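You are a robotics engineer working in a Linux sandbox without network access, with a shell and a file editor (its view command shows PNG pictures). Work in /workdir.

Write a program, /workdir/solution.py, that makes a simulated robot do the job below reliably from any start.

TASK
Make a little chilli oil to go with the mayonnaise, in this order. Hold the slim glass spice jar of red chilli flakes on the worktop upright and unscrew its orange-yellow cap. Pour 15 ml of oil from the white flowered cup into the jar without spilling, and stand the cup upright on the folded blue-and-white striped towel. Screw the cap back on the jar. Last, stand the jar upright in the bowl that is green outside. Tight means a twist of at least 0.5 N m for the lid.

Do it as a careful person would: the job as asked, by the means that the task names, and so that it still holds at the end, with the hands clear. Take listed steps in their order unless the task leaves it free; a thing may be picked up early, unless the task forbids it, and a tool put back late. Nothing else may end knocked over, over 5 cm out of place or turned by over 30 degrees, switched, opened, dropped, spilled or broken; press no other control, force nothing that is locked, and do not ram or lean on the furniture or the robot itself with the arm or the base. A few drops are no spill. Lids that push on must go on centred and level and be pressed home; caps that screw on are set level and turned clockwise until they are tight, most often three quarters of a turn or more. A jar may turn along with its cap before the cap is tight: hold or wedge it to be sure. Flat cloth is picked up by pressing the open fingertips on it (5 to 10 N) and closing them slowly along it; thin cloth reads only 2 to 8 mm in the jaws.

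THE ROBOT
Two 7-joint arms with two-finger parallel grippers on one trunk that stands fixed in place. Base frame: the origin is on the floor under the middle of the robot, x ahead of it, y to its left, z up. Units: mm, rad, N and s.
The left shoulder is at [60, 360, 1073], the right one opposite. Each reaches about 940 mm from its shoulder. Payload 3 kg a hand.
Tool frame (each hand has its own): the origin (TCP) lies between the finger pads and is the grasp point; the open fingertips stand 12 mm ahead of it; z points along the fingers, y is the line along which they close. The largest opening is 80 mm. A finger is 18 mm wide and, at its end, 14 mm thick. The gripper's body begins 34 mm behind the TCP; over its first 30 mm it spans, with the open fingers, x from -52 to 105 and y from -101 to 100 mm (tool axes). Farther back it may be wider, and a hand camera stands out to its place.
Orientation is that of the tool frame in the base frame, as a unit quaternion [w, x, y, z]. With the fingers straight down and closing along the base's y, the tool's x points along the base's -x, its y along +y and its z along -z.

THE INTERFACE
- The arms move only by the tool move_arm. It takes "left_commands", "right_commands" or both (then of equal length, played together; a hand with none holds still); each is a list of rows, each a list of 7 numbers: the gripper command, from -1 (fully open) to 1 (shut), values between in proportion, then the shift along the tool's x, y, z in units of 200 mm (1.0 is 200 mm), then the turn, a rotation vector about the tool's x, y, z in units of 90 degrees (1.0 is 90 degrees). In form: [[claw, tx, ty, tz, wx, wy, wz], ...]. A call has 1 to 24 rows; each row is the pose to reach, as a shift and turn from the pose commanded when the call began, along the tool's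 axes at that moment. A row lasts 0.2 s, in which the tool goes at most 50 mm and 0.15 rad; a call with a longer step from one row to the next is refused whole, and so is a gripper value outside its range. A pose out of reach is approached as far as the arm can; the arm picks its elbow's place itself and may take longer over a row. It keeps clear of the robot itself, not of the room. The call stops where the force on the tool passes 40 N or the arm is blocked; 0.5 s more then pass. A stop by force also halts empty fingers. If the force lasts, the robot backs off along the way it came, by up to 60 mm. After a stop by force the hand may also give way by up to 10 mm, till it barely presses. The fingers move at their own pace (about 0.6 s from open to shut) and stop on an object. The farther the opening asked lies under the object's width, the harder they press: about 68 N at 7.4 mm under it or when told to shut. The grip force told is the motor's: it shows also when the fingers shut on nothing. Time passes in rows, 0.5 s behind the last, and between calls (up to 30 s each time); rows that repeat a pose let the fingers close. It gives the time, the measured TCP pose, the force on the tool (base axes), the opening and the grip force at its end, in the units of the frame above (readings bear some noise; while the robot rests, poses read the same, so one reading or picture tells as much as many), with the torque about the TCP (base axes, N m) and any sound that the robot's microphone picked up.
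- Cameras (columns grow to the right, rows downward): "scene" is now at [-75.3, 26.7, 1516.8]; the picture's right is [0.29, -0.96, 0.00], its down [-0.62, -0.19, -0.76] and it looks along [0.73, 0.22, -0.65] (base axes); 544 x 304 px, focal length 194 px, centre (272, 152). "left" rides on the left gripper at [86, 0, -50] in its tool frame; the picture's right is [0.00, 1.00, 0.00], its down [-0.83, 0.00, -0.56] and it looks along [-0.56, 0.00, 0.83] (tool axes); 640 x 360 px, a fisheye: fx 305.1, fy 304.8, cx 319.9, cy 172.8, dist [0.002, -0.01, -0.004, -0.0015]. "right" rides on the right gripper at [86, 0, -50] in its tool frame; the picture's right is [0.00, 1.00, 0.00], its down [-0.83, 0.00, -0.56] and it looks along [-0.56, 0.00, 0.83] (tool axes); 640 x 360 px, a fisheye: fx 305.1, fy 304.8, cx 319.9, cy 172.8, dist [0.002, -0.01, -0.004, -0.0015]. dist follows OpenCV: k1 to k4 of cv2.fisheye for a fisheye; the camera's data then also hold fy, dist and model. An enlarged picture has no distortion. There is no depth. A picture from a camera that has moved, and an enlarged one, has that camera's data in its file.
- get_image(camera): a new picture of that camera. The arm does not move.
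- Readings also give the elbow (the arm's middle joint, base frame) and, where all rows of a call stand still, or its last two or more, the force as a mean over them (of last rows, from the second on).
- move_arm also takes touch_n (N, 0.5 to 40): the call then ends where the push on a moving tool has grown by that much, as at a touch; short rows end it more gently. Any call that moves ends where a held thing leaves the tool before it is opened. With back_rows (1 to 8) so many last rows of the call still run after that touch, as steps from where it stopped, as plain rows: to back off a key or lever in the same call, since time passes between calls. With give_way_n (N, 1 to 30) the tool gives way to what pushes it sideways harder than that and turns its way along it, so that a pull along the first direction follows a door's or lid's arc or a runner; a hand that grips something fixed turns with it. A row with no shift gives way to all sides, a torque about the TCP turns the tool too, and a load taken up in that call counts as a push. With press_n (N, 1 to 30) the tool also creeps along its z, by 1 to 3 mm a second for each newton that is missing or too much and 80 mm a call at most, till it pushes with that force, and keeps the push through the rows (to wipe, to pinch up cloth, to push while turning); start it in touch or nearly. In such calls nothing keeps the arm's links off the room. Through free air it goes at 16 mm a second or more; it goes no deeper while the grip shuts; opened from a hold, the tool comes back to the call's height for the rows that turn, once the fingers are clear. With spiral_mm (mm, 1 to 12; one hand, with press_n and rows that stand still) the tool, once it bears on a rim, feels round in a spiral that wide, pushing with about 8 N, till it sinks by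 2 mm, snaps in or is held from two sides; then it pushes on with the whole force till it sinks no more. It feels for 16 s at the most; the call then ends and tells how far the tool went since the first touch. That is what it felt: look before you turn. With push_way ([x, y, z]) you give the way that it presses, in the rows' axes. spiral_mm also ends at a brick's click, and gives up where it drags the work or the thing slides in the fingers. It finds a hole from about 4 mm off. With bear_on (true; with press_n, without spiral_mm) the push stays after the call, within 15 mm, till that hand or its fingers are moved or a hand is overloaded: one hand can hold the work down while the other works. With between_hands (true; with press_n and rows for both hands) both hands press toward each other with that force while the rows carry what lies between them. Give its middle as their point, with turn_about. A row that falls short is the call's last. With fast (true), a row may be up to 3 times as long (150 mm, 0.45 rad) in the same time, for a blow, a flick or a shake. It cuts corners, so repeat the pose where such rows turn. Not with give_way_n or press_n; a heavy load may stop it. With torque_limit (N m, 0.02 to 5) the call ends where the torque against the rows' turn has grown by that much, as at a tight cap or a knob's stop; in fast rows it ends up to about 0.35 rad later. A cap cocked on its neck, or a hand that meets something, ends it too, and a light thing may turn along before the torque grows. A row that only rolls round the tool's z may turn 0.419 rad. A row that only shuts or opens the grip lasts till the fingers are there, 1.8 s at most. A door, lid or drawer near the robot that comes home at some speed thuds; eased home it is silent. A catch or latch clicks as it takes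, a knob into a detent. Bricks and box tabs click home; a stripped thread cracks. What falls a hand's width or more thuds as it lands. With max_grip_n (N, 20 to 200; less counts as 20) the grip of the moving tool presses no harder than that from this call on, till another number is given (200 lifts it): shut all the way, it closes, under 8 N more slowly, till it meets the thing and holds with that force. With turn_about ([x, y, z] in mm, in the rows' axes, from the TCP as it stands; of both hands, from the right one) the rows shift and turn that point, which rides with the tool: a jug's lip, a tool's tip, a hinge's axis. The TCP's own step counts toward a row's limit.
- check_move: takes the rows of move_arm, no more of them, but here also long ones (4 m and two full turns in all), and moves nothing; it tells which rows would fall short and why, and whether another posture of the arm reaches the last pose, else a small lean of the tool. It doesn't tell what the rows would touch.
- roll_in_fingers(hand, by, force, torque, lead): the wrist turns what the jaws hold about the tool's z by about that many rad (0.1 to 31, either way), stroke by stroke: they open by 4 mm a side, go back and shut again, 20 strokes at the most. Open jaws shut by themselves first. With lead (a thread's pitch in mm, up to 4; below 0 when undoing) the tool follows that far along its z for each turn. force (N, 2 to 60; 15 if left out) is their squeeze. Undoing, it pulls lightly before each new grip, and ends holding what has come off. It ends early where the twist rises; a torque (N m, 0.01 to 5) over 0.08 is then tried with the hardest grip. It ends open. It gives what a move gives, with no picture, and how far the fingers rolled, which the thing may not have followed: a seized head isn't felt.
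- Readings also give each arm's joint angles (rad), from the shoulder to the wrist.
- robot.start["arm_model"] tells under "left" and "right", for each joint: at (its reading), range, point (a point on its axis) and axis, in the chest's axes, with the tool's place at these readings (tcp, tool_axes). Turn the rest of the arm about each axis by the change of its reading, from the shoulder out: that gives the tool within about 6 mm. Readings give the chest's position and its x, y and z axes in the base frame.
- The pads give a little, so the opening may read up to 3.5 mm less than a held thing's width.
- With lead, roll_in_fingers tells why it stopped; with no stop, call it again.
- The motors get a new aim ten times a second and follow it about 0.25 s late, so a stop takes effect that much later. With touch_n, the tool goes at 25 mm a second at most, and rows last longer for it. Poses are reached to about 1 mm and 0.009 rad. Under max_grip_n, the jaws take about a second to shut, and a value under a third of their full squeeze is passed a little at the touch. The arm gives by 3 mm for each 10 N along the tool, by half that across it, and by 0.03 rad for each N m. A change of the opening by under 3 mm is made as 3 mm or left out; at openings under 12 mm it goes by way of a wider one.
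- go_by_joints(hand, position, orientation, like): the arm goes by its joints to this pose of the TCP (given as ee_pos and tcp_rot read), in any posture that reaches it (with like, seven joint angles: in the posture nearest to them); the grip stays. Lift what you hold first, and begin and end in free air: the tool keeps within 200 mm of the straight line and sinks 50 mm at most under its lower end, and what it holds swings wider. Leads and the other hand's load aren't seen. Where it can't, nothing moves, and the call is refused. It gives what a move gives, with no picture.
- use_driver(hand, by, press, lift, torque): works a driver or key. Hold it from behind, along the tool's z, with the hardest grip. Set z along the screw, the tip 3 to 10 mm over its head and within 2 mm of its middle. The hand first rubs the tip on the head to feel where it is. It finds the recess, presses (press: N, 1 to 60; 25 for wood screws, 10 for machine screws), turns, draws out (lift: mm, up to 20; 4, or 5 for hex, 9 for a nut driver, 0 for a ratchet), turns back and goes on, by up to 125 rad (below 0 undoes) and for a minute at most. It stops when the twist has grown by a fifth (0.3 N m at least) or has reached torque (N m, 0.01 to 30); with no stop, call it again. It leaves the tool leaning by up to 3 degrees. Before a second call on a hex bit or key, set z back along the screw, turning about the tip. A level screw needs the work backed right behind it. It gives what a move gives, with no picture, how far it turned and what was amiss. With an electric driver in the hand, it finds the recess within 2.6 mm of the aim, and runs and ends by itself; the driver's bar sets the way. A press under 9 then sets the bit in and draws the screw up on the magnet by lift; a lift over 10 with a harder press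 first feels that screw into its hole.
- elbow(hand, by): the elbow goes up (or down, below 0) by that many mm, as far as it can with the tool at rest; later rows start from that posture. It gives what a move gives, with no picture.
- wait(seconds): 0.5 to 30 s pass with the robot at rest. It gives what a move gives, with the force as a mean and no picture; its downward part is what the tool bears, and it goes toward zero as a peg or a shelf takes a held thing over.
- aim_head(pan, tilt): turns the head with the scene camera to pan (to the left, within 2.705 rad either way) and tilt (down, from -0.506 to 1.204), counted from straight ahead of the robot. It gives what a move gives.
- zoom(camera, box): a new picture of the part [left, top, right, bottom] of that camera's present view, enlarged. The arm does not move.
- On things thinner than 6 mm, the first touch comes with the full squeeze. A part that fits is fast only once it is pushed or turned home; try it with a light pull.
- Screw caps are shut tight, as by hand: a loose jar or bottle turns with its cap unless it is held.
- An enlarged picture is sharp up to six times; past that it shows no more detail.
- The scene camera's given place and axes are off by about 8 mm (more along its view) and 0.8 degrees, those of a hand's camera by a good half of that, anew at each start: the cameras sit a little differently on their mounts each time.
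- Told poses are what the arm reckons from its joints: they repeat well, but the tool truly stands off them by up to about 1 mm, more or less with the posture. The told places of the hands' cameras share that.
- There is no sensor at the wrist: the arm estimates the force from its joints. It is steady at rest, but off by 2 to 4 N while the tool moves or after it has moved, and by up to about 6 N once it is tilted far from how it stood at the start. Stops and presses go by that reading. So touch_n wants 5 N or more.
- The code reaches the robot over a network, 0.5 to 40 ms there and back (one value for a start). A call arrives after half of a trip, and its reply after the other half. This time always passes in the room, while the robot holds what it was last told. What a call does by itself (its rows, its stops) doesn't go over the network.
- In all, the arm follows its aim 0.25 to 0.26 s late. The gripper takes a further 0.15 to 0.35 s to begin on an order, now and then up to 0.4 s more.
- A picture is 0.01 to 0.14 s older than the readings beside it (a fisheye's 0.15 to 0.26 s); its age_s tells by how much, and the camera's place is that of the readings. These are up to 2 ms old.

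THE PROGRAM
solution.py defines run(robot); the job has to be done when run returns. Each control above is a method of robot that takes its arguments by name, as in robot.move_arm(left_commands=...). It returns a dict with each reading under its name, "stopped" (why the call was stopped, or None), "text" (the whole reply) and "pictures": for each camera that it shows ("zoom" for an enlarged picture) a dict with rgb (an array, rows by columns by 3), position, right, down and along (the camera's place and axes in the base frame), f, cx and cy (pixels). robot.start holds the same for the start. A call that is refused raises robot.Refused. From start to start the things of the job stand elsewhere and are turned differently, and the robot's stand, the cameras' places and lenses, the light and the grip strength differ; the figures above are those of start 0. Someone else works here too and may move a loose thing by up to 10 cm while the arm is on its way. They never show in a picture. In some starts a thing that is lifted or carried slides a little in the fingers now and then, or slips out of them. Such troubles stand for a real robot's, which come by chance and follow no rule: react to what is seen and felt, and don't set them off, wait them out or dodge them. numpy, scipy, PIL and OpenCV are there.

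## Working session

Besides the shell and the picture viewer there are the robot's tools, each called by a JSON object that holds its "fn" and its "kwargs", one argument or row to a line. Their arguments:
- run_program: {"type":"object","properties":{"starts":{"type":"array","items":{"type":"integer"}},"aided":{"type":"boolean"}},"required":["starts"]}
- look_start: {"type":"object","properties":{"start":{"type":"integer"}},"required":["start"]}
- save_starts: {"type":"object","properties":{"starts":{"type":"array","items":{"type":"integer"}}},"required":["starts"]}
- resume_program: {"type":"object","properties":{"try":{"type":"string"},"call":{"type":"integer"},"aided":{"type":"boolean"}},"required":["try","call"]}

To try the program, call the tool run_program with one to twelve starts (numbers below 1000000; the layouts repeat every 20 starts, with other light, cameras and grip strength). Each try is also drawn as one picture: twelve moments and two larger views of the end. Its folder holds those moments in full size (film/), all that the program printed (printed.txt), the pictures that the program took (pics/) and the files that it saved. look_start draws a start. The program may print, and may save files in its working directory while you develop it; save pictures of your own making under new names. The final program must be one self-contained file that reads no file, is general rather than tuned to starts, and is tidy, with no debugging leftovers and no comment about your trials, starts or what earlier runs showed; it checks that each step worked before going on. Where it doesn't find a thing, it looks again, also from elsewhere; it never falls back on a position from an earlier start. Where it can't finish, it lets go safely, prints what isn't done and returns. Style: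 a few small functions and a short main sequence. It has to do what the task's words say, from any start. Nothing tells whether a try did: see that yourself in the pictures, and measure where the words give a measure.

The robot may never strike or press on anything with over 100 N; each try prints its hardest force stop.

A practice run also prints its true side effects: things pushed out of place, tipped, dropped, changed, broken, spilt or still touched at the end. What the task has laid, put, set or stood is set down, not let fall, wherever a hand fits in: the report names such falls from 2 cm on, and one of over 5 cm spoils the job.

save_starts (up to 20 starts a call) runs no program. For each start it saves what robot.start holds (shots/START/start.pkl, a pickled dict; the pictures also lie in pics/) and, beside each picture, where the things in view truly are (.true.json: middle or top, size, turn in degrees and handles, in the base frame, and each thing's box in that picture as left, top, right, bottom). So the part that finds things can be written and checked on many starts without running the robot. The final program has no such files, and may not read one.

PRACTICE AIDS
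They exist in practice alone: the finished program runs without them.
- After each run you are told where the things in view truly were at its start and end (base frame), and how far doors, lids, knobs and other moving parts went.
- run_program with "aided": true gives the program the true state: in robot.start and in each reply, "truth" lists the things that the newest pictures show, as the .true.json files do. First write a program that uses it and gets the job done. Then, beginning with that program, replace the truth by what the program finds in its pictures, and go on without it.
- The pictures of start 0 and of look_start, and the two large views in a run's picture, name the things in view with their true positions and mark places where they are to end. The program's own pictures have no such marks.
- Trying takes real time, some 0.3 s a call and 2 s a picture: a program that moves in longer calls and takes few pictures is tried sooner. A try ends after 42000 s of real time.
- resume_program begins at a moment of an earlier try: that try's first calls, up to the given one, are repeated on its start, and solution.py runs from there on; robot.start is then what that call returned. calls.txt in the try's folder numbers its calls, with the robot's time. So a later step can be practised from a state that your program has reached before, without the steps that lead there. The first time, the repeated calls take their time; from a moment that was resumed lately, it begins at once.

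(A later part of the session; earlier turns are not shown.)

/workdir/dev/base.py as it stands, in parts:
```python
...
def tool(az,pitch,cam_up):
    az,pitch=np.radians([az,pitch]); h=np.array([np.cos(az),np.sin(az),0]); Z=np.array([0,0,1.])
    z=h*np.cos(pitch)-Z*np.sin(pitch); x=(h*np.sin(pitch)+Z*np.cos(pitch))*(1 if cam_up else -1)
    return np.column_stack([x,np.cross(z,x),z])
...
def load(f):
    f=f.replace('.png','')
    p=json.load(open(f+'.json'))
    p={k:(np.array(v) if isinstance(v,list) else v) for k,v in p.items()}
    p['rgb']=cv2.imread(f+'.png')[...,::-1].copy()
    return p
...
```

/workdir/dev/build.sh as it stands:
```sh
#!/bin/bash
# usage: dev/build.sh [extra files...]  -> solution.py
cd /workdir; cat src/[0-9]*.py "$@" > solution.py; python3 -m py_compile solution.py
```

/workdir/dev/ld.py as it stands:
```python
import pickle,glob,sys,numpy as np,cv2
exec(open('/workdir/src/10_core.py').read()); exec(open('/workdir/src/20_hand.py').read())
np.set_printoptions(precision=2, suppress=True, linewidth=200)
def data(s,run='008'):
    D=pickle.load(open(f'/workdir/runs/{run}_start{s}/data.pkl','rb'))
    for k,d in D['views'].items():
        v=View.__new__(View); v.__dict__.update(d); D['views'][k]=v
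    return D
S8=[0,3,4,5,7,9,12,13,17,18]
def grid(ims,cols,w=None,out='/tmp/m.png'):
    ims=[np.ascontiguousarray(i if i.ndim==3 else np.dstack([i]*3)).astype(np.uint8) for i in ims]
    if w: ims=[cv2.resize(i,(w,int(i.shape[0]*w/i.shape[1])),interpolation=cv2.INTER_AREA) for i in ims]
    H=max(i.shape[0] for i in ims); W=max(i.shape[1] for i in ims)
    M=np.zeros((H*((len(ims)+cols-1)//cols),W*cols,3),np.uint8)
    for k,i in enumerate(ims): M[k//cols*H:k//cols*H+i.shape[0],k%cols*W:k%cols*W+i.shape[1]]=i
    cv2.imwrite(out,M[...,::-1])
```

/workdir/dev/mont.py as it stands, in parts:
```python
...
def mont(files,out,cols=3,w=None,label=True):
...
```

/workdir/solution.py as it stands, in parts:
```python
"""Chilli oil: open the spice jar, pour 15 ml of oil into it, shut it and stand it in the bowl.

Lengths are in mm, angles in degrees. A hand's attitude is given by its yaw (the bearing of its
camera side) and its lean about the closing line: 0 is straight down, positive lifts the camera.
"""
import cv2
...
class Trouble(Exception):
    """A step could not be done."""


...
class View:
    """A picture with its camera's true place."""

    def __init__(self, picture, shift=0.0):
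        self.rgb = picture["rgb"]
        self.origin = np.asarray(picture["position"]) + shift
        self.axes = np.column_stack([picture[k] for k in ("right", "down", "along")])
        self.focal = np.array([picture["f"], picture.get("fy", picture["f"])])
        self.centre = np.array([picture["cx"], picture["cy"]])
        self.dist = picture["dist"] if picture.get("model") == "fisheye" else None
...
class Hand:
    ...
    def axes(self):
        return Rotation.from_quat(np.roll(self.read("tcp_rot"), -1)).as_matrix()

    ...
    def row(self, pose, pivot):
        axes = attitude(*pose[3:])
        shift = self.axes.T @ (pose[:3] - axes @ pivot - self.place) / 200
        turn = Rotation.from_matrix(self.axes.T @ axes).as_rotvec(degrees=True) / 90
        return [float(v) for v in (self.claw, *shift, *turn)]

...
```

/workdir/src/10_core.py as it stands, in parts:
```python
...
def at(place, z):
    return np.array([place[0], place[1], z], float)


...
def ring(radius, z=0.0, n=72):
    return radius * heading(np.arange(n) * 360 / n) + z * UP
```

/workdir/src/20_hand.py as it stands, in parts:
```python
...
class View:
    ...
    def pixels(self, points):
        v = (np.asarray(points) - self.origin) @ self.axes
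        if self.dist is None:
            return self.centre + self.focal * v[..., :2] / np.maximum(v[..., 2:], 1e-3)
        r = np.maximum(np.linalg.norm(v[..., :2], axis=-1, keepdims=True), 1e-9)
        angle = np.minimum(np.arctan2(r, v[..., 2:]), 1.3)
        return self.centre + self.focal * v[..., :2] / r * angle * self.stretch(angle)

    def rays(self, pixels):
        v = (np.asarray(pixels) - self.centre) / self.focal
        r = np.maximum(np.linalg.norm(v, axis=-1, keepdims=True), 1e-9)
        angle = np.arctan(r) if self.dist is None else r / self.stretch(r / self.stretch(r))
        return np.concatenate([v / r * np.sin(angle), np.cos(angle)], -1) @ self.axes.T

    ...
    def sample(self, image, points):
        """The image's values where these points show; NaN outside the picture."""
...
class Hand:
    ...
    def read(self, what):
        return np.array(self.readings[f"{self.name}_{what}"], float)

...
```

View /tmp/m.png

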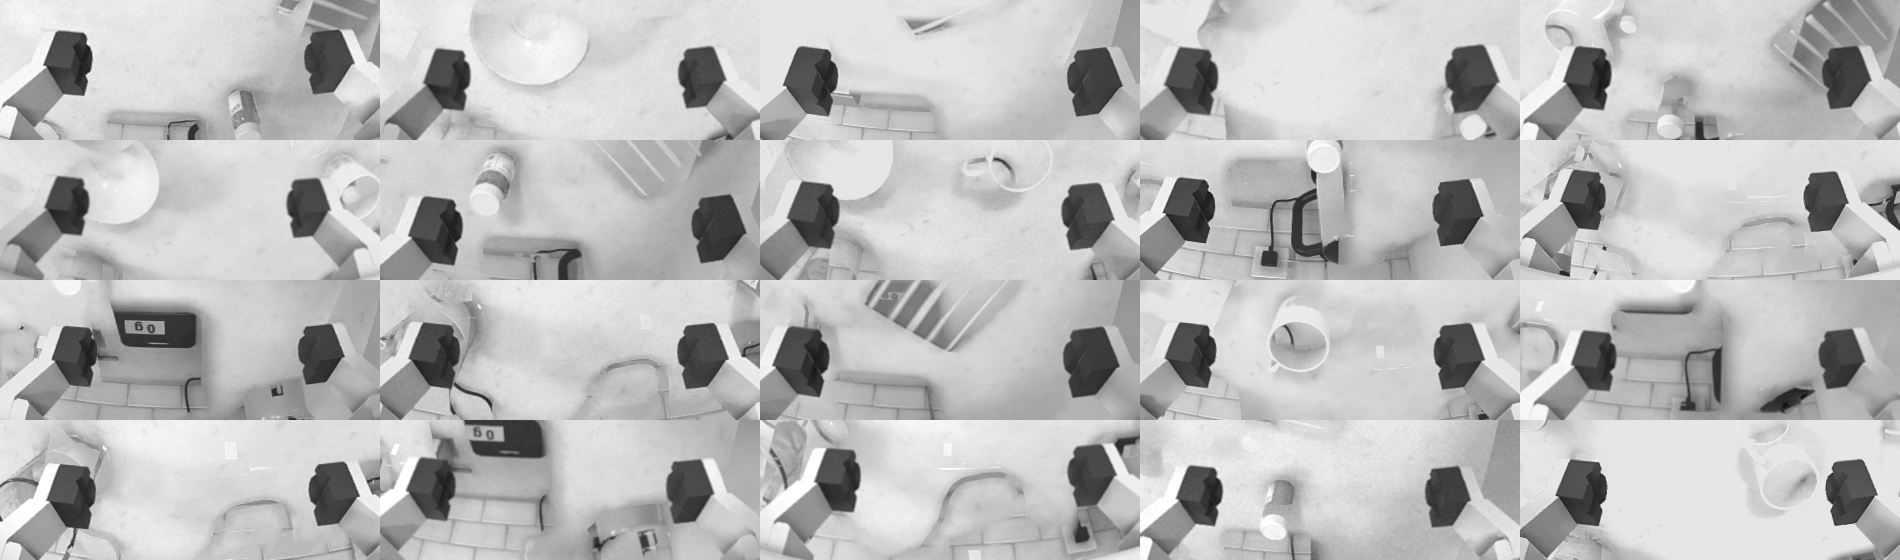

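```bash
cd /workdir && cat > dev/t_pads.py <<'E'
exec(open('dev/ld.py').read())
def blobs(mask,least):
    labels,n=ndimage.label(mask)
    return [p for p in (np.argwhere(labels==k+1)[:,::-1] for k in range(n)) if len(p)>=least]
out={}
for s in S8:
    D=data(s)
    for h,names in (('left',['sL','jarL','cupL']),('right',['sR','cupR'])):
        V=[D['views'][n] for n in names if n in D['views']]
        P=[cv2.imread(f'runs/008_start{s}/pics/000_{h}.png')[...,::-1]]+[v.rgb for v in V]
        v=V[0]
        res=[]
        for PP in (P[:2],P):
          B=np.max([p.max(2)/np.percentile(p.max(2)[:,120:520],85) for p in PP],0)
          m=ndimage.binary_opening(B<0.45,np.ones((7,7)))
          bl=blobs(m,500)
          mount=v.tool.T@(v.origin-v.tcp)
          A=[];b=[];ar=[]
          for side in (-1,1):
            pad=np.array([0,side*46,2.])
            u=v.pixels(v.tcp+v.tool@pad)
            p=min(bl,key=lambda p:np.linalg.norm(p.mean(0)-u)); ar.append(len(p))
            d=v.rays(p).mean(0)@v.tool; d/=np.linalg.norm(d)
            M=np.eye(3)-np.outer(d,d); A.append(M); b.append(M@pad)
          c=np.linalg.lstsq(np.vstack(A),np.hstack(b),rcond=None)[0]
          res.append(c-mount)
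        print(s,h,mount,v.focal,v.centre,res[0],res[1],ar)
        out[s,h]=d,res[1]
print(np.mean([o[1] for o in out.values()],0),np.std([o[1] for o in out.values()],0))
E
python3 dev/t_pads.py
```

```text
0 left [ 86.19   0.48 -50.47] [305.1 304.8] [319.9 172.8] [ 0.66 -3.61 -6.4 ] [ 0.67 -3.61 -6.4 ] [2235, 2231]
0 right [ 86.18   0.23 -50.08] [305.1 304.8] [319.9 172.8] [ 6.84 -1.95 -3.83] [ 6.81 -1.96 -3.83] [2043, 2015]
3 left [ 85.99  -0.43 -50.81] [305.1 304.8] [319.9 172.8] [-2.55 -0.54  4.55] [-2.58 -0.54  4.54] [2637, 2635]
3 right [ 85.6    0.09 -50.1 ] [305.1 304.8] [319.9 172.8] [-1.41 -0.79  2.83] [-1.43 -0.79  2.8 ] [2498, 2489]
4 left [ 86.15  -0.35 -50.83] [305.1 304.8] [319.9 172.8] [ 5.3  -2.19 -2.09] [ 5.25 -2.21 -2.06] [2157, 2163]
4 right [ 84.62   0.25 -49.62] [305.1 304.8] [319.9 172.8] [ 10.89   1.06 -11.44] [ 10.9    1.06 -11.44] [1845, 1806]
5 left [ 86.11   0.64 -50.7 ] [305.1 304.8] [319.9 172.8] [-0.72 -3.12  6.62] [-0.72 -3.11  6.61] [2605, 2616]
5 right [ 85.59   0.37 -50.23] [305.1 304.8] [319.9 172.8] [-0.22 -0.56  0.25] [-0.2  -0.53  0.2 ] [2423, 2407]
7 left [ 85.9   -0.08 -50.56] [305.1 304.8] [319.9 172.8] [ 0.42  2.7  -1.95] [ 0.42  2.7  -1.95] [2378, 2397]
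7 right [ 85.53   0.38 -50.49] [305.1 304.8] [319.9 172.8] [  7.99   2.11 -12.08] [  7.99   2.11 -12.08] [1904, 1910]
9 left [ 86.6    0.25 -50.12] [305.1 304.8] [319.9 172.8] [ 9.35 -3.67 -7.36] [ 9.02 -3.46 -6.98] [1976, 1961]
9 right [ 86.03  -0.26 -50.09] [305.1 304.8] [319.9 172.8] [ 1.35  0.77 -1.39] [ 1.35  0.77 -1.38] [2381, 2346]
12 left [ 85.87   0.12 -50.61] [305.1 304.8] [319.9 172.8] [-4.41  0.94  5.62] [-4.42  0.94  5.64] [2746, 2768]
12 right [ 86.14   0.25 -50.08] [305.1 304.8] [319.9 172.8] [ 1.12  1.67 -1.41] [ 1.13  1.68 -1.42] [2347, 2361]
13 left [ 86.16   0.3  -50.37] [305.1 304.8] [319.9 172.8] [10.11 -3.66 -5.01] [10.11 -3.65 -5.  ] [1922, 1943]
13 right [ 86.26   0.07 -49.98] [305.1 304.8] [319.9 172.8] [ 2.91 -5.26 -2.88] [ 2.9  -5.25 -2.87] [2239, 2243]
17 left [ 86.02   0.37 -50.59] [305.1 304.8] [319.9 172.8] [ 3.58  3.4  -4.82] [ 3.42  3.5  -4.62] [2113, 2130]
17 right [ 85.99   0.35 -50.25] [305.1 304.8] [319.9 172.8] [ 1.91 -6.34 -9.69] [ 1.86 -6.35 -9.67] [2079, 2054]
18 left [ 86.27   0.   -50.81] [305.1 304.8] [319.9 172.8] [ 8.81  2.81 -5.62] [ 8.82  2.81 -5.62] [1939, 1966]
18 right [ 85.97   0.28 -49.75] [305.1 304.8] [319.9 172.8] [ 0.14 -2.79 -2.2 ] [ 0.16 -2.79 -2.22] [2389, 2387]
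[ 3.07 -0.93 -2.89] [4.39 2.77 5.07]
```

```bash
cd /workdir && ls runs/007_start1/pics | grep png | tr '\n' ' '; python3 - <<'E'
import glob
from dev.mont import mont
f=sorted(glob.glob('runs/007_start1/pics/1[3-9]*_zoom.png'))
print(len(f)); 
mont([f[i] for i in (0,len(f)//4,len(f)//2,3*len(f)//4,-2,-1)],'/tmp/m.png',3,600)
E
```

```text
141_zoom.png 142_right.png 144_zoom.png 145_zoom.png 148_zoom.png 149_zoom.png 153_zoom.png 154_zoom.png 157_zoom.png 158_zoom.png 162_zoom.png 163_zoom.png 166_zoom.png 167_zoom.png 171_zoom.png 172_zoom.png 175_zoom.png 176_zoom.png 178_zoom.png 179_zoom.png 182_zoom.png 183_zoom.png 21
```

View /tmp/m.png

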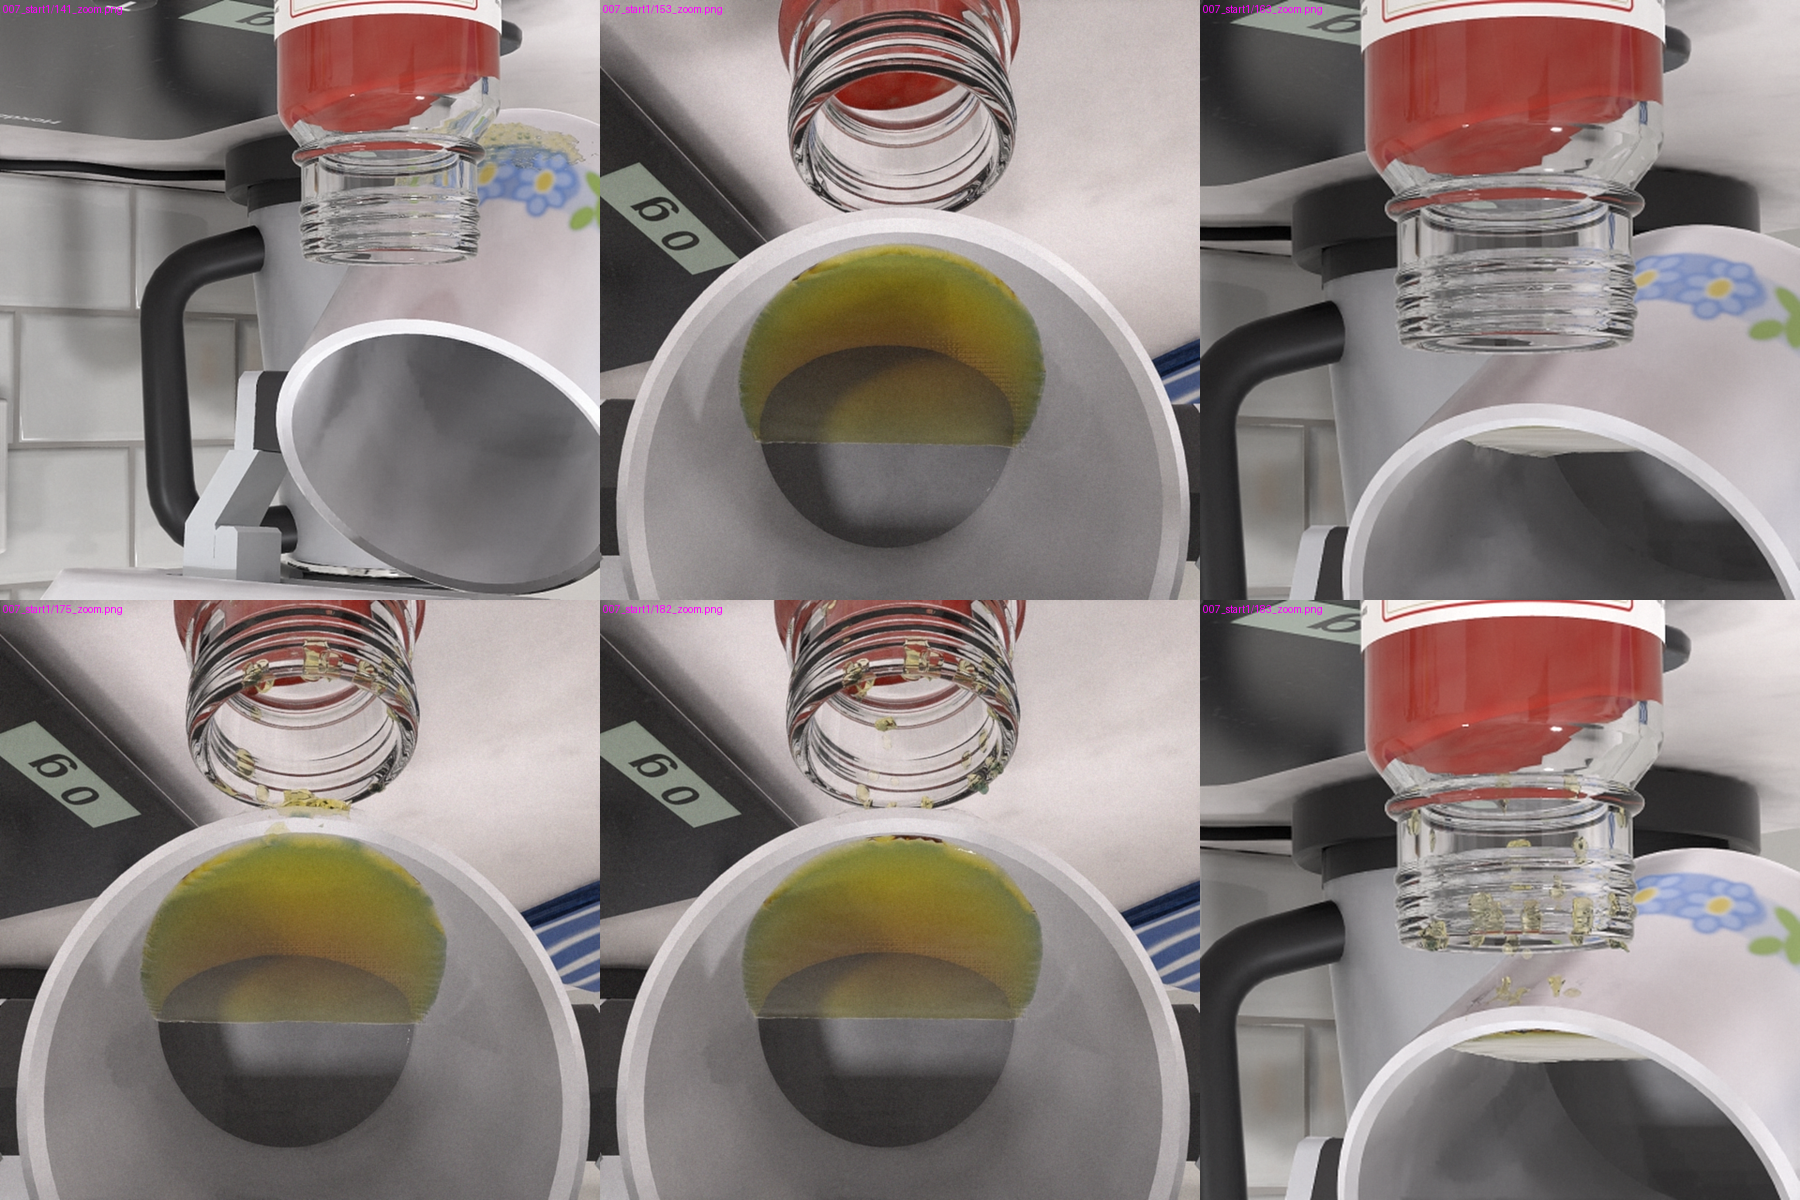

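```bash
cd /workdir && cat > dev/t_col.py <<'E'
exec(open('dev/ld.py').read())
def hsv(v):
    rgb=v.rgb.astype(np.float32)
    rgb=cv2.GaussianBlur(rgb,(0,0),0.8)
    pale=rgb[(rgb.min(2)>0.7*rgb.max(2))&(rgb.min(2)>60)]
    white=np.percentile(pale,70,axis=0)
    return cv2.cvtColor((rgb/white).astype(np.float32),cv2.COLOR_RGB2HSV),white
for s in S8:
    D=data(s); line=f'{s:2d} '
    for n,what,P in (('jarLz','cap',at(D['jar'],1003)+ring(12)),('sL','cap',at(D['jar'],1000)+ring(8)),('cupRz','oil',at(D['cup'],928)+ring(14)),('sL','towel',at(D['truth']['folded tea towel']['centre'],917)+ring(40))):
        if n not in D['views']: continue
        v=D['views'][n]; H,w=hsv(v); x=v.sample(H,P)
        if what=='towel': x=x[x[:,1]>0.3]
        line+=f' |{what} {np.nanpercentile(x[:,0],[5,95]).round()} {np.nanpercentile(x[:,1],[5,95])} {np.nanpercentile(x[:,2],[5,95])}'
    print(line,w)
E
python3 dev/t_col.py 2>&1 | grep -v Warn
```

```text
 0  |cap [45. 99.] [0.01 0.79] [1.01 1.16] |cap [46. 46.] [0.78 0.79] [0.92 0.93] |oil [ 47. 202.] [0.02 0.54] [0.32 1.12] |towel [218. 221.] [0.33 0.65] [0.51 0.64] [219.76 212.34 208.21]
 3  |cap [45. 46.] [0.71 0.73] [1.03 1.06] |cap [139. 202.] [0.01 0.02] [0.24 0.35] |oil [47. 51.] [0.43 0.48] [0.29 0.41] |towel [219. 221.] [0.36 0.65] [0.67 0.76] [245.56 228.8  224.6 ]
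 4  |cap [45. 46.] [0.6  0.79] [0.93 1.06] |cap [46. 47.] [0.78 0.81] [0.98 1.04] |oil [ 47. 208.] [0.03 0.52] [0.32 1.18] |towel [219. 222.] [0.34 0.61] [0.49 0.57] [163.   154.22 147.41]
 5  |cap [46. 48.] [0.68 0.79] [1.   1.08] |cap [47. 49.] [0.67 0.75] [1.09 1.15] |oil [45. 48.] [0.52 0.57] [0.32 0.45] |towel [219. 222.] [0.33 0.65] [0.61 0.72] [207.51 189.69 175.59]
 7  |cap [47. 48.] [0.65 0.77] [1.15 1.21] |cap [47. 47.] [0.75 0.77] [1.08 1.1 ] |oil [ 48. 113.] [0.02 0.54] [0.31 0.84] |towel [219. 221.] [0.33 0.66] [0.54 0.72] [215.99 202.81 194.63]
 9  |cap [46. 49.] [0.69 0.81] [0.98 1.12] |cap [47. 47.] [0.68 0.73] [1.11 1.14] |oil [45. 49.] [0.53 0.59] [0.27 0.37] |towel [219. 221.] [0.36 0.65] [0.53 0.71] [217.1  183.74 167.65]
12  |cap [46. 47.] [0.76 0.79] [1.03 1.07] |cap [207. 248.] [0.01 0.02] [0.36 0.38] |oil [ 47. 188.] [0.09 0.55] [0.28 1.27] |towel [219. 221.] [0.35 0.66] [0.64 0.74] [190.6  177.91 169.58]
13  |cap [46. 49.] [0.64 0.79] [1.01 1.11] |cap [47. 47.] [0.66 0.72] [1.11 1.15] |oil [46. 50.] [0.42 0.54] [0.3  0.37] |towel [219. 221.] [0.34 0.65] [0.68 0.77] [214.71 196.11 186.13]
17  |cap [46. 47.] [0.65 0.79] [1.01 1.11] |cap [46. 46.] [0.6  0.66] [1.17 1.19] |oil [47. 51.] [0.42 0.52] [0.22 0.35] |towel [218. 220.] [0.39 0.67] [0.5  0.66] [183.69 175.22 175.29]
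18  |cap [46. 47.] [0.72 0.8 ] [0.88 1.09] |cap [47. 47.] [0.77 0.8 ] [1.14 1.15] |oil [47. 49.] [0.49 0.55] [0.31 0.41] |towel [219. 221.] [0.37 0.66] [0.71 0.81] [198.34 186.93 181.46]
```

```bash
cd /workdir && cat > src/10_core.py <<'E'
"""Chilli oil: open the spice jar, pour 15 ml of oil into it, shut it and stand it in the bowl.

Lengths are in mm, angles in degrees. A hand's attitude is given by its yaw (the bearing of its
camera side) and its lean about the closing line: 0 is straight down, positive lifts the camera.
"""
from functools import cached_property

import cv2
import numpy as np
from scipy import ndimage
from scipy.optimize import least_squares
from scipy.spatial.transform import Rotation

TOP = 900.0                             # height of the worktop
JAR_HEIGHT, JAR_RADIUS, NECK_RADIUS = 100.0, 21.5, 16.3
CAP_HEIGHT, CAP_RADIUS, CAP_SEAT = 18.0, 19.5, 85.0
CUP_HEIGHT, CUP_RADIUS, CUP_BORE = 85.0, 37.3, 33.6
BOWL_HEIGHT, BOWL_RADIUS, BOWL_FLOOR = 68.0, 74.0, 8.0
TOWEL_HEIGHT, TOWEL_SIDE = 17.0, 160.0
UP = np.array([0.0, 0.0, 1.0])

# Ranges of hue, saturation and value, with the worktop as white.
COLOURS = {
    "yellow": ((38, 56), (0.5, 1), (0.6, 9)),
    "red": ((-15, 18), (0.45, 1), (0.15, 9)),
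    "olive": ((35, 75), (0.3, 1), (0.1, 0.55)),
    "green": ((95, 165), (0.25, 1), (0.12, 9)),
    "blue": ((208, 232), (0.3, 1), (0.25, 9)),
}


class Trouble(Exception):
    """A step could not be done."""


# ---------------------------------------------------------------- geometry

def heading(angle):
    angle = np.radians(angle)
    return np.stack([np.cos(angle), np.sin(angle), np.zeros_like(angle)], -1)


def bearing(v):
    return np.degrees(np.arctan2(v[1], v[0]))


def wrap(angle):
    return (angle + 180) % 360 - 180


def unit(v):
    return v / np.linalg.norm(v, axis=-1, keepdims=True)


def at(place, z):
    return np.array([place[0], place[1], z], float)


def apart(a, b):
    return np.linalg.norm(np.subtract(a, b)[..., :2], axis=-1)


def attitude(yaw, lean):
    c, s = np.cos(np.radians(lean)), np.sin(np.radians(lean))
    x, z = c * heading(yaw) + s * UP, s * heading(yaw) - c * UP
    return np.column_stack([x, np.cross(z, x), z])


def ring(radius, z=0.0, n=60):
    return radius * heading(np.arange(n) * 360 / n) + z * UP


def lattice(*spans):
    return np.stack(np.meshgrid(*spans, indexing="ij"), -1).reshape(-1, 3).astype(float)


# ---------------------------------------------------------------- pictures

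class View:
    """A picture with its camera's true place."""

    def __init__(self, picture, shift=0.0):
        self.rgb = picture["rgb"]
        self.origin = np.asarray(picture["position"]) + shift
        self.axes = np.column_stack([picture[k] for k in ("right", "down", "along")])
        self.focal = np.array([picture["f"], picture.get("fy", picture["f"])])
        self.centre = np.array([picture["cx"], picture["cy"]])
        self.dist = picture["dist"] if picture.get("model") == "fisheye" else None
        self.size = np.array(self.rgb.shape[1::-1])

    def stretch(self, angle):
        return 1 + sum(k * angle ** (2 * i + 2) for i, k in enumerate(self.dist))

    def pixels(self, points):
        v = (np.asarray(points) - self.origin) @ self.axes
        if self.dist is None:
            return self.centre + self.focal * v[..., :2] / np.maximum(v[..., 2:], 1e-3)
        r = np.maximum(np.linalg.norm(v[..., :2], axis=-1, keepdims=True), 1e-9)
        angle = np.minimum(np.arctan2(r, v[..., 2:]), 1.3)
        return self.centre + self.focal * v[..., :2] / r * angle * self.stretch(angle)

    def rays(self, pixels):
        v = (np.asarray(pixels) - self.centre) / self.focal
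        r = np.maximum(np.linalg.norm(v, axis=-1, keepdims=True), 1e-9)
        angle = np.arctan(r) if self.dist is None else r / self.stretch(r / self.stretch(r))
        return np.concatenate([v / r * np.sin(angle), np.cos(angle)], -1) @ self.axes.T

    def on_level(self, pixels, z):
        rays = self.rays(pixels)
        return self.origin + rays * (z - self.origin[2]) / np.minimum(rays[..., 2:], -1e-3)

    def sample(self, image, points):
        """The image's values where these points show; 0 outside the picture."""
        return ndimage.map_coordinates(image * 1.0, np.moveaxis(self.pixels(points), -1, 0)[::-1], order=1)

    @cached_property
    def hsv(self):
        rgb = cv2.GaussianBlur(self.rgb.astype(np.float32), (0, 0), 0.7)
        pale = rgb[(rgb.min(2) > 0.7 * rgb.max(2)) & (rgb.min(2) > 50)]
        white = np.percentile(pale if len(pale) else rgb + 1, 70, axis=0).astype(np.float32)
        hsv = cv2.cvtColor(rgb / white, cv2.COLOR_RGB2HSV)
        hsv[..., 0] = (hsv[..., 0] + 40) % 360 - 40
        return hsv

    def mask(self, colour):
        low, high = np.transpose(COLOURS[colour])
        return ((self.hsv >= low) & (self.hsv <= high)).all(-1)

    @cached_property
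    def edges(self):
        """Each pixel's edge as a complex number: twice its direction, and up to 1 in size."""
        shade = np.log(self.rgb.mean(2) + 20)
        slope = sum(part * ndimage.gaussian_filter(shade, 0.9, order) for part, order in ((1, (1, 0)), (-1j, (0, 1))))
        return slope ** 2 / (abs(slope) ** 2 + 0.012 ** 2)

    def follows(self, curves):
        """How well the picture's edges run along each point of these curves, from -1 to 1."""
        way = np.gradient(self.pixels(curves) @ [1, 1j], axis=-1)
        return (self.sample(self.edges, curves) * np.exp(-2j * np.angle(way))).real


def blobs(mask, least):
    """The pixels of each patch of a mask, the largest first."""
    labels, _ = ndimage.label(mask, np.ones((3, 3)))
    sizes = np.bincount(labels.ravel())
    return [np.argwhere(labels == k)[:, ::-1] for k in np.argsort(-sizes) if k and sizes[k] >= least]


E
cat > src/15_find.py <<'E'
# ---------------------------------------------------------------- finding things

def fit_rim(view, guess, radii, span):
    """The middle of the level rim near the guess, and how well the picture shows it."""
    rim = np.array([ring(radius) for radius in radii])
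    for step in (1.5, 0.2):
        steps = np.arange(-span, span + step / 2, step)
        middles = guess + lattice(steps, steps, [0])
        scores = view.follows(middles[:, None, None] + rim).mean((1, 2))
        guess, span = middles[scores.argmax()], 1.6
    return guess, scores.max()


def fit_outline(view, patch, shape, guess):
    """Slide a convex shape level till its outline matches the patch; gives its place and the misfit."""
    ways = ring(1, n=24)[:, :2].T
    seen = (patch @ ways).max(0) + 0.3

    def misfit(place):
        scale = np.linalg.norm(guess - view.origin) / view.focal[0]
        return ((view.pixels(at(place, guess[2]) + shape) @ ways).max(0) - seen) * scale

    fit = least_squares(misfit, guess[:2], loss="soft_l1", f_scale=0.3)
    return at(fit.x, guess[2]), np.abs(fit.fun).mean()


CAP = np.r_[ring(CAP_RADIUS, -9), ring(CAP_RADIUS, 7.5), ring(CAP_RADIUS - 1.2, 9)]


def caps(view, foot):
    for patch in blobs(view.mask("yellow"), 120)[:4]:
        guess = view.on_level(patch.mean(0), foot + CAP_HEIGHT / 2)
        place, misfit = fit_outline(view, patch, CAP, guess)
        yield place, 1 - misfit / 4


def jars(view):
    return caps(view, TOP + CAP_SEAT)


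def cups(view):
    for patch in blobs(view.mask("olive"), 40)[:3]:
        guess = at(view.on_level(patch.mean(0), TOP + 30), TOP + CUP_HEIGHT)
        yield fit_rim(view, guess, (CUP_BORE, CUP_RADIUS), 42)


def bowls(view):
    for patch in blobs(view.mask("green"), 30)[:3]:
        guess = at(view.on_level(patch.mean(0), TOP + 50), TOP + BOWL_HEIGHT)
        yield fit_rim(view, guess, (BOWL_RADIUS,), 84)


E
cat > src/20_hand.py <<'E'
E
cat > dev/ld.py <<'E'
import pickle,glob,sys,time,numpy as np,cv2
for f in sorted(glob.glob('/workdir/src/[0-9]*.py')): exec(open(f).read())
np.set_printoptions(precision=2, suppress=True, linewidth=200)
def padcal(V,P0=np.array([0,46,2.])):
    v=V[0]
    B=np.max([p.rgb.max(2)/np.percentile(p.rgb.max(2)[:,120:520],85) for p in V],0)
    bl=blobs(ndimage.binary_opening(B<0.45,np.ones((7,7))),500)
    A=[];b=[]
    for side in (-1,1):
        pad=P0*[1,side,1]
        u=v.pixels(v.tcp+v.tool@pad)
        p=min(bl,key=lambda p:np.linalg.norm(p.mean(0)-u))
        d=unit(v.rays(p).mean(0)@v.tool)
        M=np.eye(3)-np.outer(d,d); A.append(M); b.append(M@pad)
    return np.linalg.lstsq(np.vstack(A),np.hstack(b),rcond=None)[0]-[86,0,-50]
def data(s,run='008',P0=None):
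    D=pickle.load(open(f'/workdir/runs/{run}_start{s}/data.pkl','rb'))
    for k,d in D['views'].items():
        v=View.__new__(View); v.__dict__.update(d); D['views'][k]=v
    if P0 is not None:
        for h,names in (('L',['sL','jarL','cupL']),('R',['sR','cupR'])):
            lens=padcal([D['views'][n] for n in names if n in D['views']],P0)
            for n,v in D['views'].items():
                if h in n: v.origin=v.origin+v.tool@lens
    return D
S8=[0,3,4,5,7,9,12,13,17,18]
def grid(ims,cols,w=None,out='/tmp/m.png'):
    ims=[np.ascontiguousarray(i if i.ndim==3 else np.dstack([i]*3)).astype(np.uint8) for i in ims]
    if w: ims=[cv2.resize(i,(w,int(i.shape[0]*w/i.shape[1])),interpolation=cv2.INTER_AREA) for i in ims]
    H=max(i.shape[0] for i in ims); W=max(i.shape[1] for i in ims)
    M=np.zeros((H*((len(ims)+cols-1)//cols),W*cols,3),np.uint8)
    for k,i in enumerate(ims): M[k//cols*H:k//cols*H+i.shape[0],k%cols*W:k%cols*W+i.shape[1]]=i
    cv2.imwrite(out,M[...,::-1])
def draw(im,v,P,col=(255,0,255),k=1):
    for u in v.pixels(P).reshape(-1,2): cv2.circle(im,(int(round((u[0]+.5)*k-.5)),int(round((u[1]+.5)*k-.5))),1,col,-1)
E
cat > dev/t_find.py <<'E'
exec(open('dev/ld.py').read())
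for s in S8:
    D=data(s,P0=np.array([-2,46,4.])); line=f'{s:2d}'
    for n,f,T in (('jarL',jars,D['jar']),('cupR',cups,D['cup']),('cupR2',cups,D['cup']),('cupL',cups,D['cup']),('sR',cups,D['cup']),('sR',bowls,D['truth']['green bowl']['centre'])):
        if n not in D['views']: line+=' |'+' '*25; continue
        v=D['views'][n]; r=sorted(f(v),key=lambda r:-r[1])
        if not r: line+=f' |{n} none'; continue
        Rz=attitude(bearing(v.tool[:,1])+90,0)
        e=(r[0][0]-T)@Rz
        line+=f' |{n} {e[0]:5.1f} {e[1]:5.1f} {r[0][1]:.2f} {r[1][1] if len(r)>1 else 0:5.2f}'
    print(line)
E
time python3 dev/t_find.py
```

```text
 0 |jarL   0.2  -0.1 0.85  0.00 |cupR  -0.1   0.6 0.91  0.37 |cupR2  -1.1  -1.1 0.78  0.00 |                          |sR   1.0  -2.5 0.82  0.00 |sR none
 3 |jarL  -0.9  -2.0 0.85 -0.77 |cupR   0.3  -1.5 0.74  0.00 |cupR2  -0.5   0.3 0.72  0.00 |                          |sR   0.9  -3.0 0.88  0.00 |sR  -1.2  -3.8 0.88  0.00
 4 |jarL  -0.8   0.3 0.96  0.00 |cupR  -1.5  -0.7 0.78  0.35 |                          |                          |sR none |sR none
 5 |jarL  -1.8  -0.2 0.92  0.00 |cupR   1.5  -0.8 0.72  0.00 |cupR2   2.0   0.0 0.78  0.00 |                          |sR   0.8  -1.7 0.84  0.00 |sR none
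 7 |jarL  -0.1  -0.4 0.87  0.00 |cupR  -1.1  -0.7 0.81  0.39 |cupR2  -1.7  -1.0 0.53  0.00 |                          |sR  -1.2   2.6 0.83  0.00 |sR none
 9 |jarL  -1.2  -1.6 0.93  0.00 |cupR  -0.1   0.2 0.90  0.40 |cupR2  -3.5  -1.0 0.54  0.43 |                          |sR   1.0   0.2 0.88  0.00 |sR none
12 |jarL  -0.5  -0.7 0.88 -0.28 |cupR   1.4  -1.8 0.82  0.04 |cupR2  -1.4  -1.3 0.67  0.00 |                          |sR   3.8  -2.3 0.80  0.80 |sR   4.3  -0.0 0.91  0.00
13 |jarL   0.6  -0.0 0.90  0.00 |cupR  -1.0  -0.3 0.89  0.42 |cupR2   3.6  -2.1 0.56  0.00 |                          |sR   1.3   0.2 0.87  0.00 |sR none
17 |jarL  -1.0   0.7 0.84  0.00 |cupR  -2.6  -0.8 0.73  0.35 |cupR2 none |                          |sR none |sR noneTraceback (most recent call last):
  File "/workdir/dev/t_find.py", line 4, in <module>
    for n,f,T in (('jarL',jars,D['jar']),('cupR',cups,D['cup']),('cupR2',cups,D['cup']),('cupL',cups,D['cup']),('sR',cups,D['cup']),('sR',bowls,D['truth']['green bowl']['centre'])):
                                                                                                                                                ~~~~~~~~~~^^^^^^^^^^^^^^
KeyError: 'green bowl'

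real	0m6.663s
user	0m6.498s
sys	0m0.368s
```

```bash
cd /workdir && grep -il "check" runs/*/calls.txt runs/*/printed.txt; grep -ih -A3 "fall short\|reach" runs/00[1-7]*/printed.txt | head -20; python3 - <<'E'
import pickle,numpy as np
np.set_printoptions(precision=2, suppress=True, linewidth=200)
S=pickle.load(open('shots/0/start.pkl','rb'))
for h in ('left','right'):
    m=S['arm_model'][h]; print(h); 
    for k in m: print(' ',k,np.array(m[k]).tolist())
E
grep -h "left move" runs/007_start1/printed.txt | tail -22 | cut -c1-220
```

```text
runs/004_start1/calls.txt
runs/005_start1/calls.txt
runs/006_start1/calls.txt
runs/007_start1/calls.txt
every row is in reach
right move [612.  41. 996.] err [ 0.3  0.6 -0.3] [-0.17  0.13  0.28] F [0.5, 0.0, -2.1] q [0.457, 0.485, -0.016, 1.705, 1.009, 1.133, -2.026] None
every row is in reach
every row is in reach
every row is in reach
every row is in reach
right move [612.  41. 996.] err [-1.1 -0.9  0.8] [ 0.21  0.13 -0.16] F [-0.2, -0.2, -0.8] q [0.639, 0.342, 0.087, 1.953, 1.766, 0.098, -1.881] None
right grip 1 38.7 68.2 [2.5, -1.2, -0.8] None
   rest l: F[-4.96, -1.01, 0.64] M[-0.05, -0.16, 0.26] o41.1 g68.1 r: F[3.28, 0.16, -0.86] M[-0.06, -0.14, -0.03] o38.7 g67.6 []
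left
  at [0.0555, -0.52465, 0.08046, 2.01027, 0.04014, 1.65527, 0.12846]
  range [[-2.86234, 2.86234], [-1.72788, 1.72788], [-2.86234, 2.86234], [0.10472, 3.03687], [-2.86234, 2.86234], [-0.57596, 3.12414], [-3.64774, 2.07694]]
  point [[60.0, 360.0, 0.0], [60.0, 360.0, 0.0], [-98.0, 368.8, 273.5], [-27.3, 358.2, 314.7], [344.9, 306.8, 428.9], [344.9, 306.8, 428.9], [432.1, 295.5, 321.9]]
  axis [[0.0, 0.0, -1.0], [0.0554, 0.9985, 0.0], [0.5001, -0.0278, -0.8655], [0.1247, 0.9914, 0.0402], [-0.9883, 0.1277, -0.0836], [0.1281, 0.9918, 0.0002], [0.0007, -0.0003, 1.0]]
  slides [False, False, False, False, False, False, False]
  tcp [432.0, 295.6, 221.9]
  tool_axes [[-1.0, 0.0, 0.0007], [0.0, 1.0, 0.0003], [-0.0007, 0.0003, -1.0]]
right
  at [0.45134, 0.01152, 0.0829, 1.41843, -0.00122, 1.71095, 0.53459]
  range [[-2.86234, 2.86234], [-1.72788, 1.72788], [-2.86234, 2.86234], [0.10472, 3.03687], [-2.86234, 2.86234], [-0.57596, 3.12414], [-3.64774, 2.07694]]
  point [[60.0, -360.0, 0.0], [60.0, -360.0, 0.0], [63.3, -358.4, 316.0], [134.3, -316.4, 315.0], [451.6, -128.8, 450.7], [451.6, -128.8, 450.7], [527.4, -84.0, 343.7]]
  axis [[0.0, 0.0, 1.0], [-0.4362, 0.8999, 0.0], [0.0104, 0.005, 0.9999], [-0.5092, 0.8607, 0.001], [0.8522, 0.504, 0.1405], [-0.5091, 0.8607, -0.0002], [0.0007, 0.0002, -1.0]]
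  slides [False, False, False, False, False, False, False]
  tcp [527.5, -84.0, 243.7]
  tool_axes [[-1.0, 0.0006, -0.0007], [0.0006, 1.0, 0.0002], [0.0007, 0.0002, -1.0]]
left move [ 627.3   73.9 1034.8] err [ 0.3 -0.6  0.4] [0.06 0.01 0.05] F [-2.1, 0.2, -0.8] q [0.442, 0.305, 0.084, 1.758, -0.241, 1.108, 1.768] None
left move [ 626.8   72.8 1036.5] err [0.4 0.8 0.2] [ 0.08 -0.25  0.05] F [-0.4, -0.3, -2.0] q [0.463, 0.304, 0.075, 1.758, -0.298, 1.121, 1.808] None
left move [ 626.4   72.  1037.6] err [-0.3 -0.1  0.1] [-0.17  0.07  0.1 ] F [-0.5, -0.3, -0.4] q [0.478, 0.309, 0.072, 1.747, -0.328, 1.14, 1.829] None
left move [ 626.1   71.2 1038.6] err [-0.1  0.  -0. ] [ 0.25 -0.1  -0.32] F [-1.0, -0.6, 0.1] q [0.494, 0.314, 0.068, 1.742, -0.37, 1.154, 1.852] None
left move [ 625.7   70.3 1039.6] err [ 0.   0.  -0.4] [0.09 0.35 0.34] F [-1.2, 1.0, -1.1] q [0.508, 0.323, 0.063, 1.728, -0.394, 1.178, 1.876] None
left move [ 625.5   69.9 1040.1] err [ 0.2 -0.5 -0.1] [-0.36 -0.28  0.01] F [-0.4, 1.4, -1.1] q [0.515, 0.316, 0.061, 1.737, -0.415, 1.166, 1.888] None
left move [ 625.2   69.4 1040.6] err [-0.4  0.3  0. ] [ 0.27 -0.1  -0.04] F [-0.6, 1.8, -1.5] q [0.525, 0.321, 0.059, 1.73, -0.438, 1.187, 1.901] None
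left move [ 625.    69.  1041.1] err [ 0.1 -0.4 -0.2] [-0.28  0.39  0.06] F [-0.2, 1.7, -1.6] q [0.527, 0.326, 0.059, 1.721, -0.442, 1.196, 1.902] None
```

```bash
cd /workdir
cat > src/20_hand.py <<'E'
# ---------------------------------------------------------------- the hands

CLEAR = TOP + 190                       # a height at which a hand passes over the things of the job
PAD = np.array([-2.0, 46.0, 4.0])       # the middle of an open finger's dark pad, in tool axes


class Hand:
    """One arm with its gripper and camera."""

    def __init__(self, robot, name, readings):
        self.robot, self.name, self.readings = robot, name, readings
        self.side = 1 if name == "left" else -1
        self.claw = -1.0
        self.yaw = 180.0
        self.lens = np.zeros(3)         # how far the camera sits from its told place, in tool axes
        self.brightest = np.zeros(readings["pictures"][name]["rgb"].shape[:2])

    def call(self, tool, **arguments):
        reply = getattr(self.robot, tool)(**arguments)
        self.readings.update(reply)
        return reply

    def read(self, what):
        return np.array(self.readings[f"{self.name}_{what}"], float)

    @property
    def place(self):
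        return self.read("ee_pos")

    @property
    def axes(self):
        return Rotation.from_quat(np.roll(self.read("tcp_rot"), -1)).as_matrix()

    @property
    def pose(self):
        """Place, yaw and lean. The yaw is counted on from the last one, so the wrist never winds up."""
        x, y, z = self.axes.T
        self.yaw += wrap(bearing(y) + 90 - self.yaw)
        return np.r_[self.place, self.yaw, np.degrees(np.arctan2(x[2], -z[2]))]

    def rows(self, poses):
        axes, place = self.axes, self.place
        return [[self.claw, *(axes.T @ (pose[:3] - place) / 200).tolist(),
                 *(Rotation.from_matrix(axes.T @ attitude(*pose[3:])).as_rotvec(degrees=True) / 90).tolist()]
                for pose in poses]

    def follow(self, poses, **limits):
        """Go through these poses, one a row. True if nothing stopped the hand."""
        poses = [*poses, poses[-1], poses[-1]]
        for first in range(0, len(poses), 24):
            rows = self.rows(poses[first:first + 24])
            if self.call("move_arm", **{self.name + "_commands": rows}, **limits)["stopped"]:
                return False
            self.yaw = self.pose[3]
        return True

    def move(self, goal, speed=200.0, spin=35.0, **limits):
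        """Go straight to a pose. True if nothing stopped the hand."""
        start = self.pose
        way = goal - start
        steps = int(np.ceil(5 * max(np.linalg.norm(way[:3]) / speed, np.hypot(*way[3:]) / spin, 0.1)))
        marks = np.convolve(np.ones(steps), [1, 1] if steps > 2 else [1]).cumsum()
        return self.follow(start + np.outer(marks / marks[-1], way), **limits)

    def route(self, goal):
        """Up, over and down to a pose."""
        start, top = self.pose, max(CLEAR, min(self.place[2], goal[2]))
        legs = [raised(pose, top - pose[2]) for pose in (start, goal) if pose[2] < top - 1]
        return [*legs, goal]

    def can(self, first, *further):
        """Whether the arm could travel to a pose and go on through further ones."""
        poses = [self.pose]
        for goal in (*self.route(first), *further):
            steps = int(np.hypot(*(goal - poses[-1])[3:]) // 60) + 1
            poses += list(np.linspace(poses[-1], goal, steps + 1)[1:])
        return "every row is in reach" in self.robot.check_move(**{self.name + "_commands": self.rows(poses[1:])})["text"]

    def travel(self, goal):
        for pose in self.route(goal):
            if not self.move(pose):
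                raise Trouble(f"the {self.name} hand was stopped on its way: {self.readings['stopped']}")

    def grip(self, opening, **limits):
        """Drive the jaws to an opening; returns the one they came to."""
        self.claw = 1 - opening / 40
        self.call("move_arm", **{self.name + "_commands": [[self.claw, 0, 0, 0, 0, 0, 0]]}, **limits)
        return float(self.read("opening"))

    def look(self):
        picture = self.call("get_image", camera=self.name)["pictures"][self.name]
        if self.read("opening") > 79.5:
            self.calibrate(View(picture))
        return View(picture, self.axes @ self.lens)

    def calibrate(self, view):
        """The pads are dark in every picture; the rays to them tell where the camera truly sits."""
        shade = view.rgb.max(2)
        self.brightest = np.maximum(self.brightest, shade / np.percentile(shade[:, 120:520], 85))
        dark = blobs(ndimage.binary_opening(self.brightest < 0.45, np.ones((7, 7))), 900)
        across, offsets = [], []
        for side in (-1, 1):
            pad = self.place + self.axes @ (PAD * [1, side, 1])
            patch = min(dark, key=lambda p: np.linalg.norm(p.mean(0) - view.pixels(pad)), default=[])
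            if not 1400 < len(patch) < 3400:
                return
            ray = unit(view.rays(patch).mean(0))
            across.append(np.eye(3) - np.outer(ray, ray))
            offsets.append(across[-1] @ (pad - view.origin))
        self.lens = self.axes.T @ np.linalg.lstsq(np.vstack(across), np.hstack(offsets), rcond=None)[0]


def posed(place, z, yaw, lean):
    return np.array([place[0], place[1], z, yaw, lean], float)


def raised(pose, by):
    return pose + [0, 0, by, 0, 0]


def backed(pose, by):
    return pose - by * np.r_[attitude(*pose[3:])[:, 2], 0, 0]


E
cat > dev/t_reach.py <<'E'
import pickle
def run(robot):
    rd=dict(robot.start); L,R=Hand(robot,'left',rd),Hand(robot,'right',rd)
    R.travel(np.array([420,-400,1230,180,0.])); L.travel(np.array([420,400,1230,180,0.]))
    r=robot.get_image(camera='left'); print([k for k in r if not k.startswith('right')], r['pictures']['left'].get('age_s'))
    r=robot.check_move(left_commands=L.rows([posed([800,-300],1000,180,0)])); print({k:v for k,v in r.items() if k in('text','stopped') or 'left' not in k and 'right' not in k})
    try: print('long', L.can(posed([550,100],1100,-30,0)), L.can(posed([550,100],1100,-120,0)))
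    except robot.Refused as e: print('refused',e)
    xs=range(420,781,60); ys=range(260,-221,-80)
    def holder(p,yaw): g=posed(p,965,yaw,83); return L.can(backed(g,90),g)
    def capper(p,a,b): g=posed(p,996,a,-50); return R.can(backed(g,60),g,posed(p,996,b,-50),g)
    def pour(p,yaw): return L.can(posed(p-65*heading(yaw),1060,yaw,45),posed(p-65*heading(yaw),985,yaw,45),posed(p-20*heading(yaw),1035,yaw,-10),posed(p-5*heading(yaw),1045,yaw,-38))
    tests={'h250':lambda p:holder(p,250),'h280':lambda p:holder(p,280),'h310':lambda p:holder(p,310),
      'c220-285':lambda p:capper(p,220,285),'c250-315':lambda p:capper(p,250,315),
      'p245':lambda p:pour(p,245),'p220':lambda p:pour(p,220),'p60':lambda p:pour(p,60),'p20':lambda p:pour(p,20),'p100':lambda p:pour(p,100)}
    print('     '+''.join(f'{k:10s}' for k in tests))
    for y in ys: print(f'{y:5d}'+''.join(''.join('#' if f(np.array([x,y,0.])) else '.' for x in xs)+'   ' for f in tests.values()))
E
dev/build.sh dev/t_reach.py
```

```text
(no output)
```

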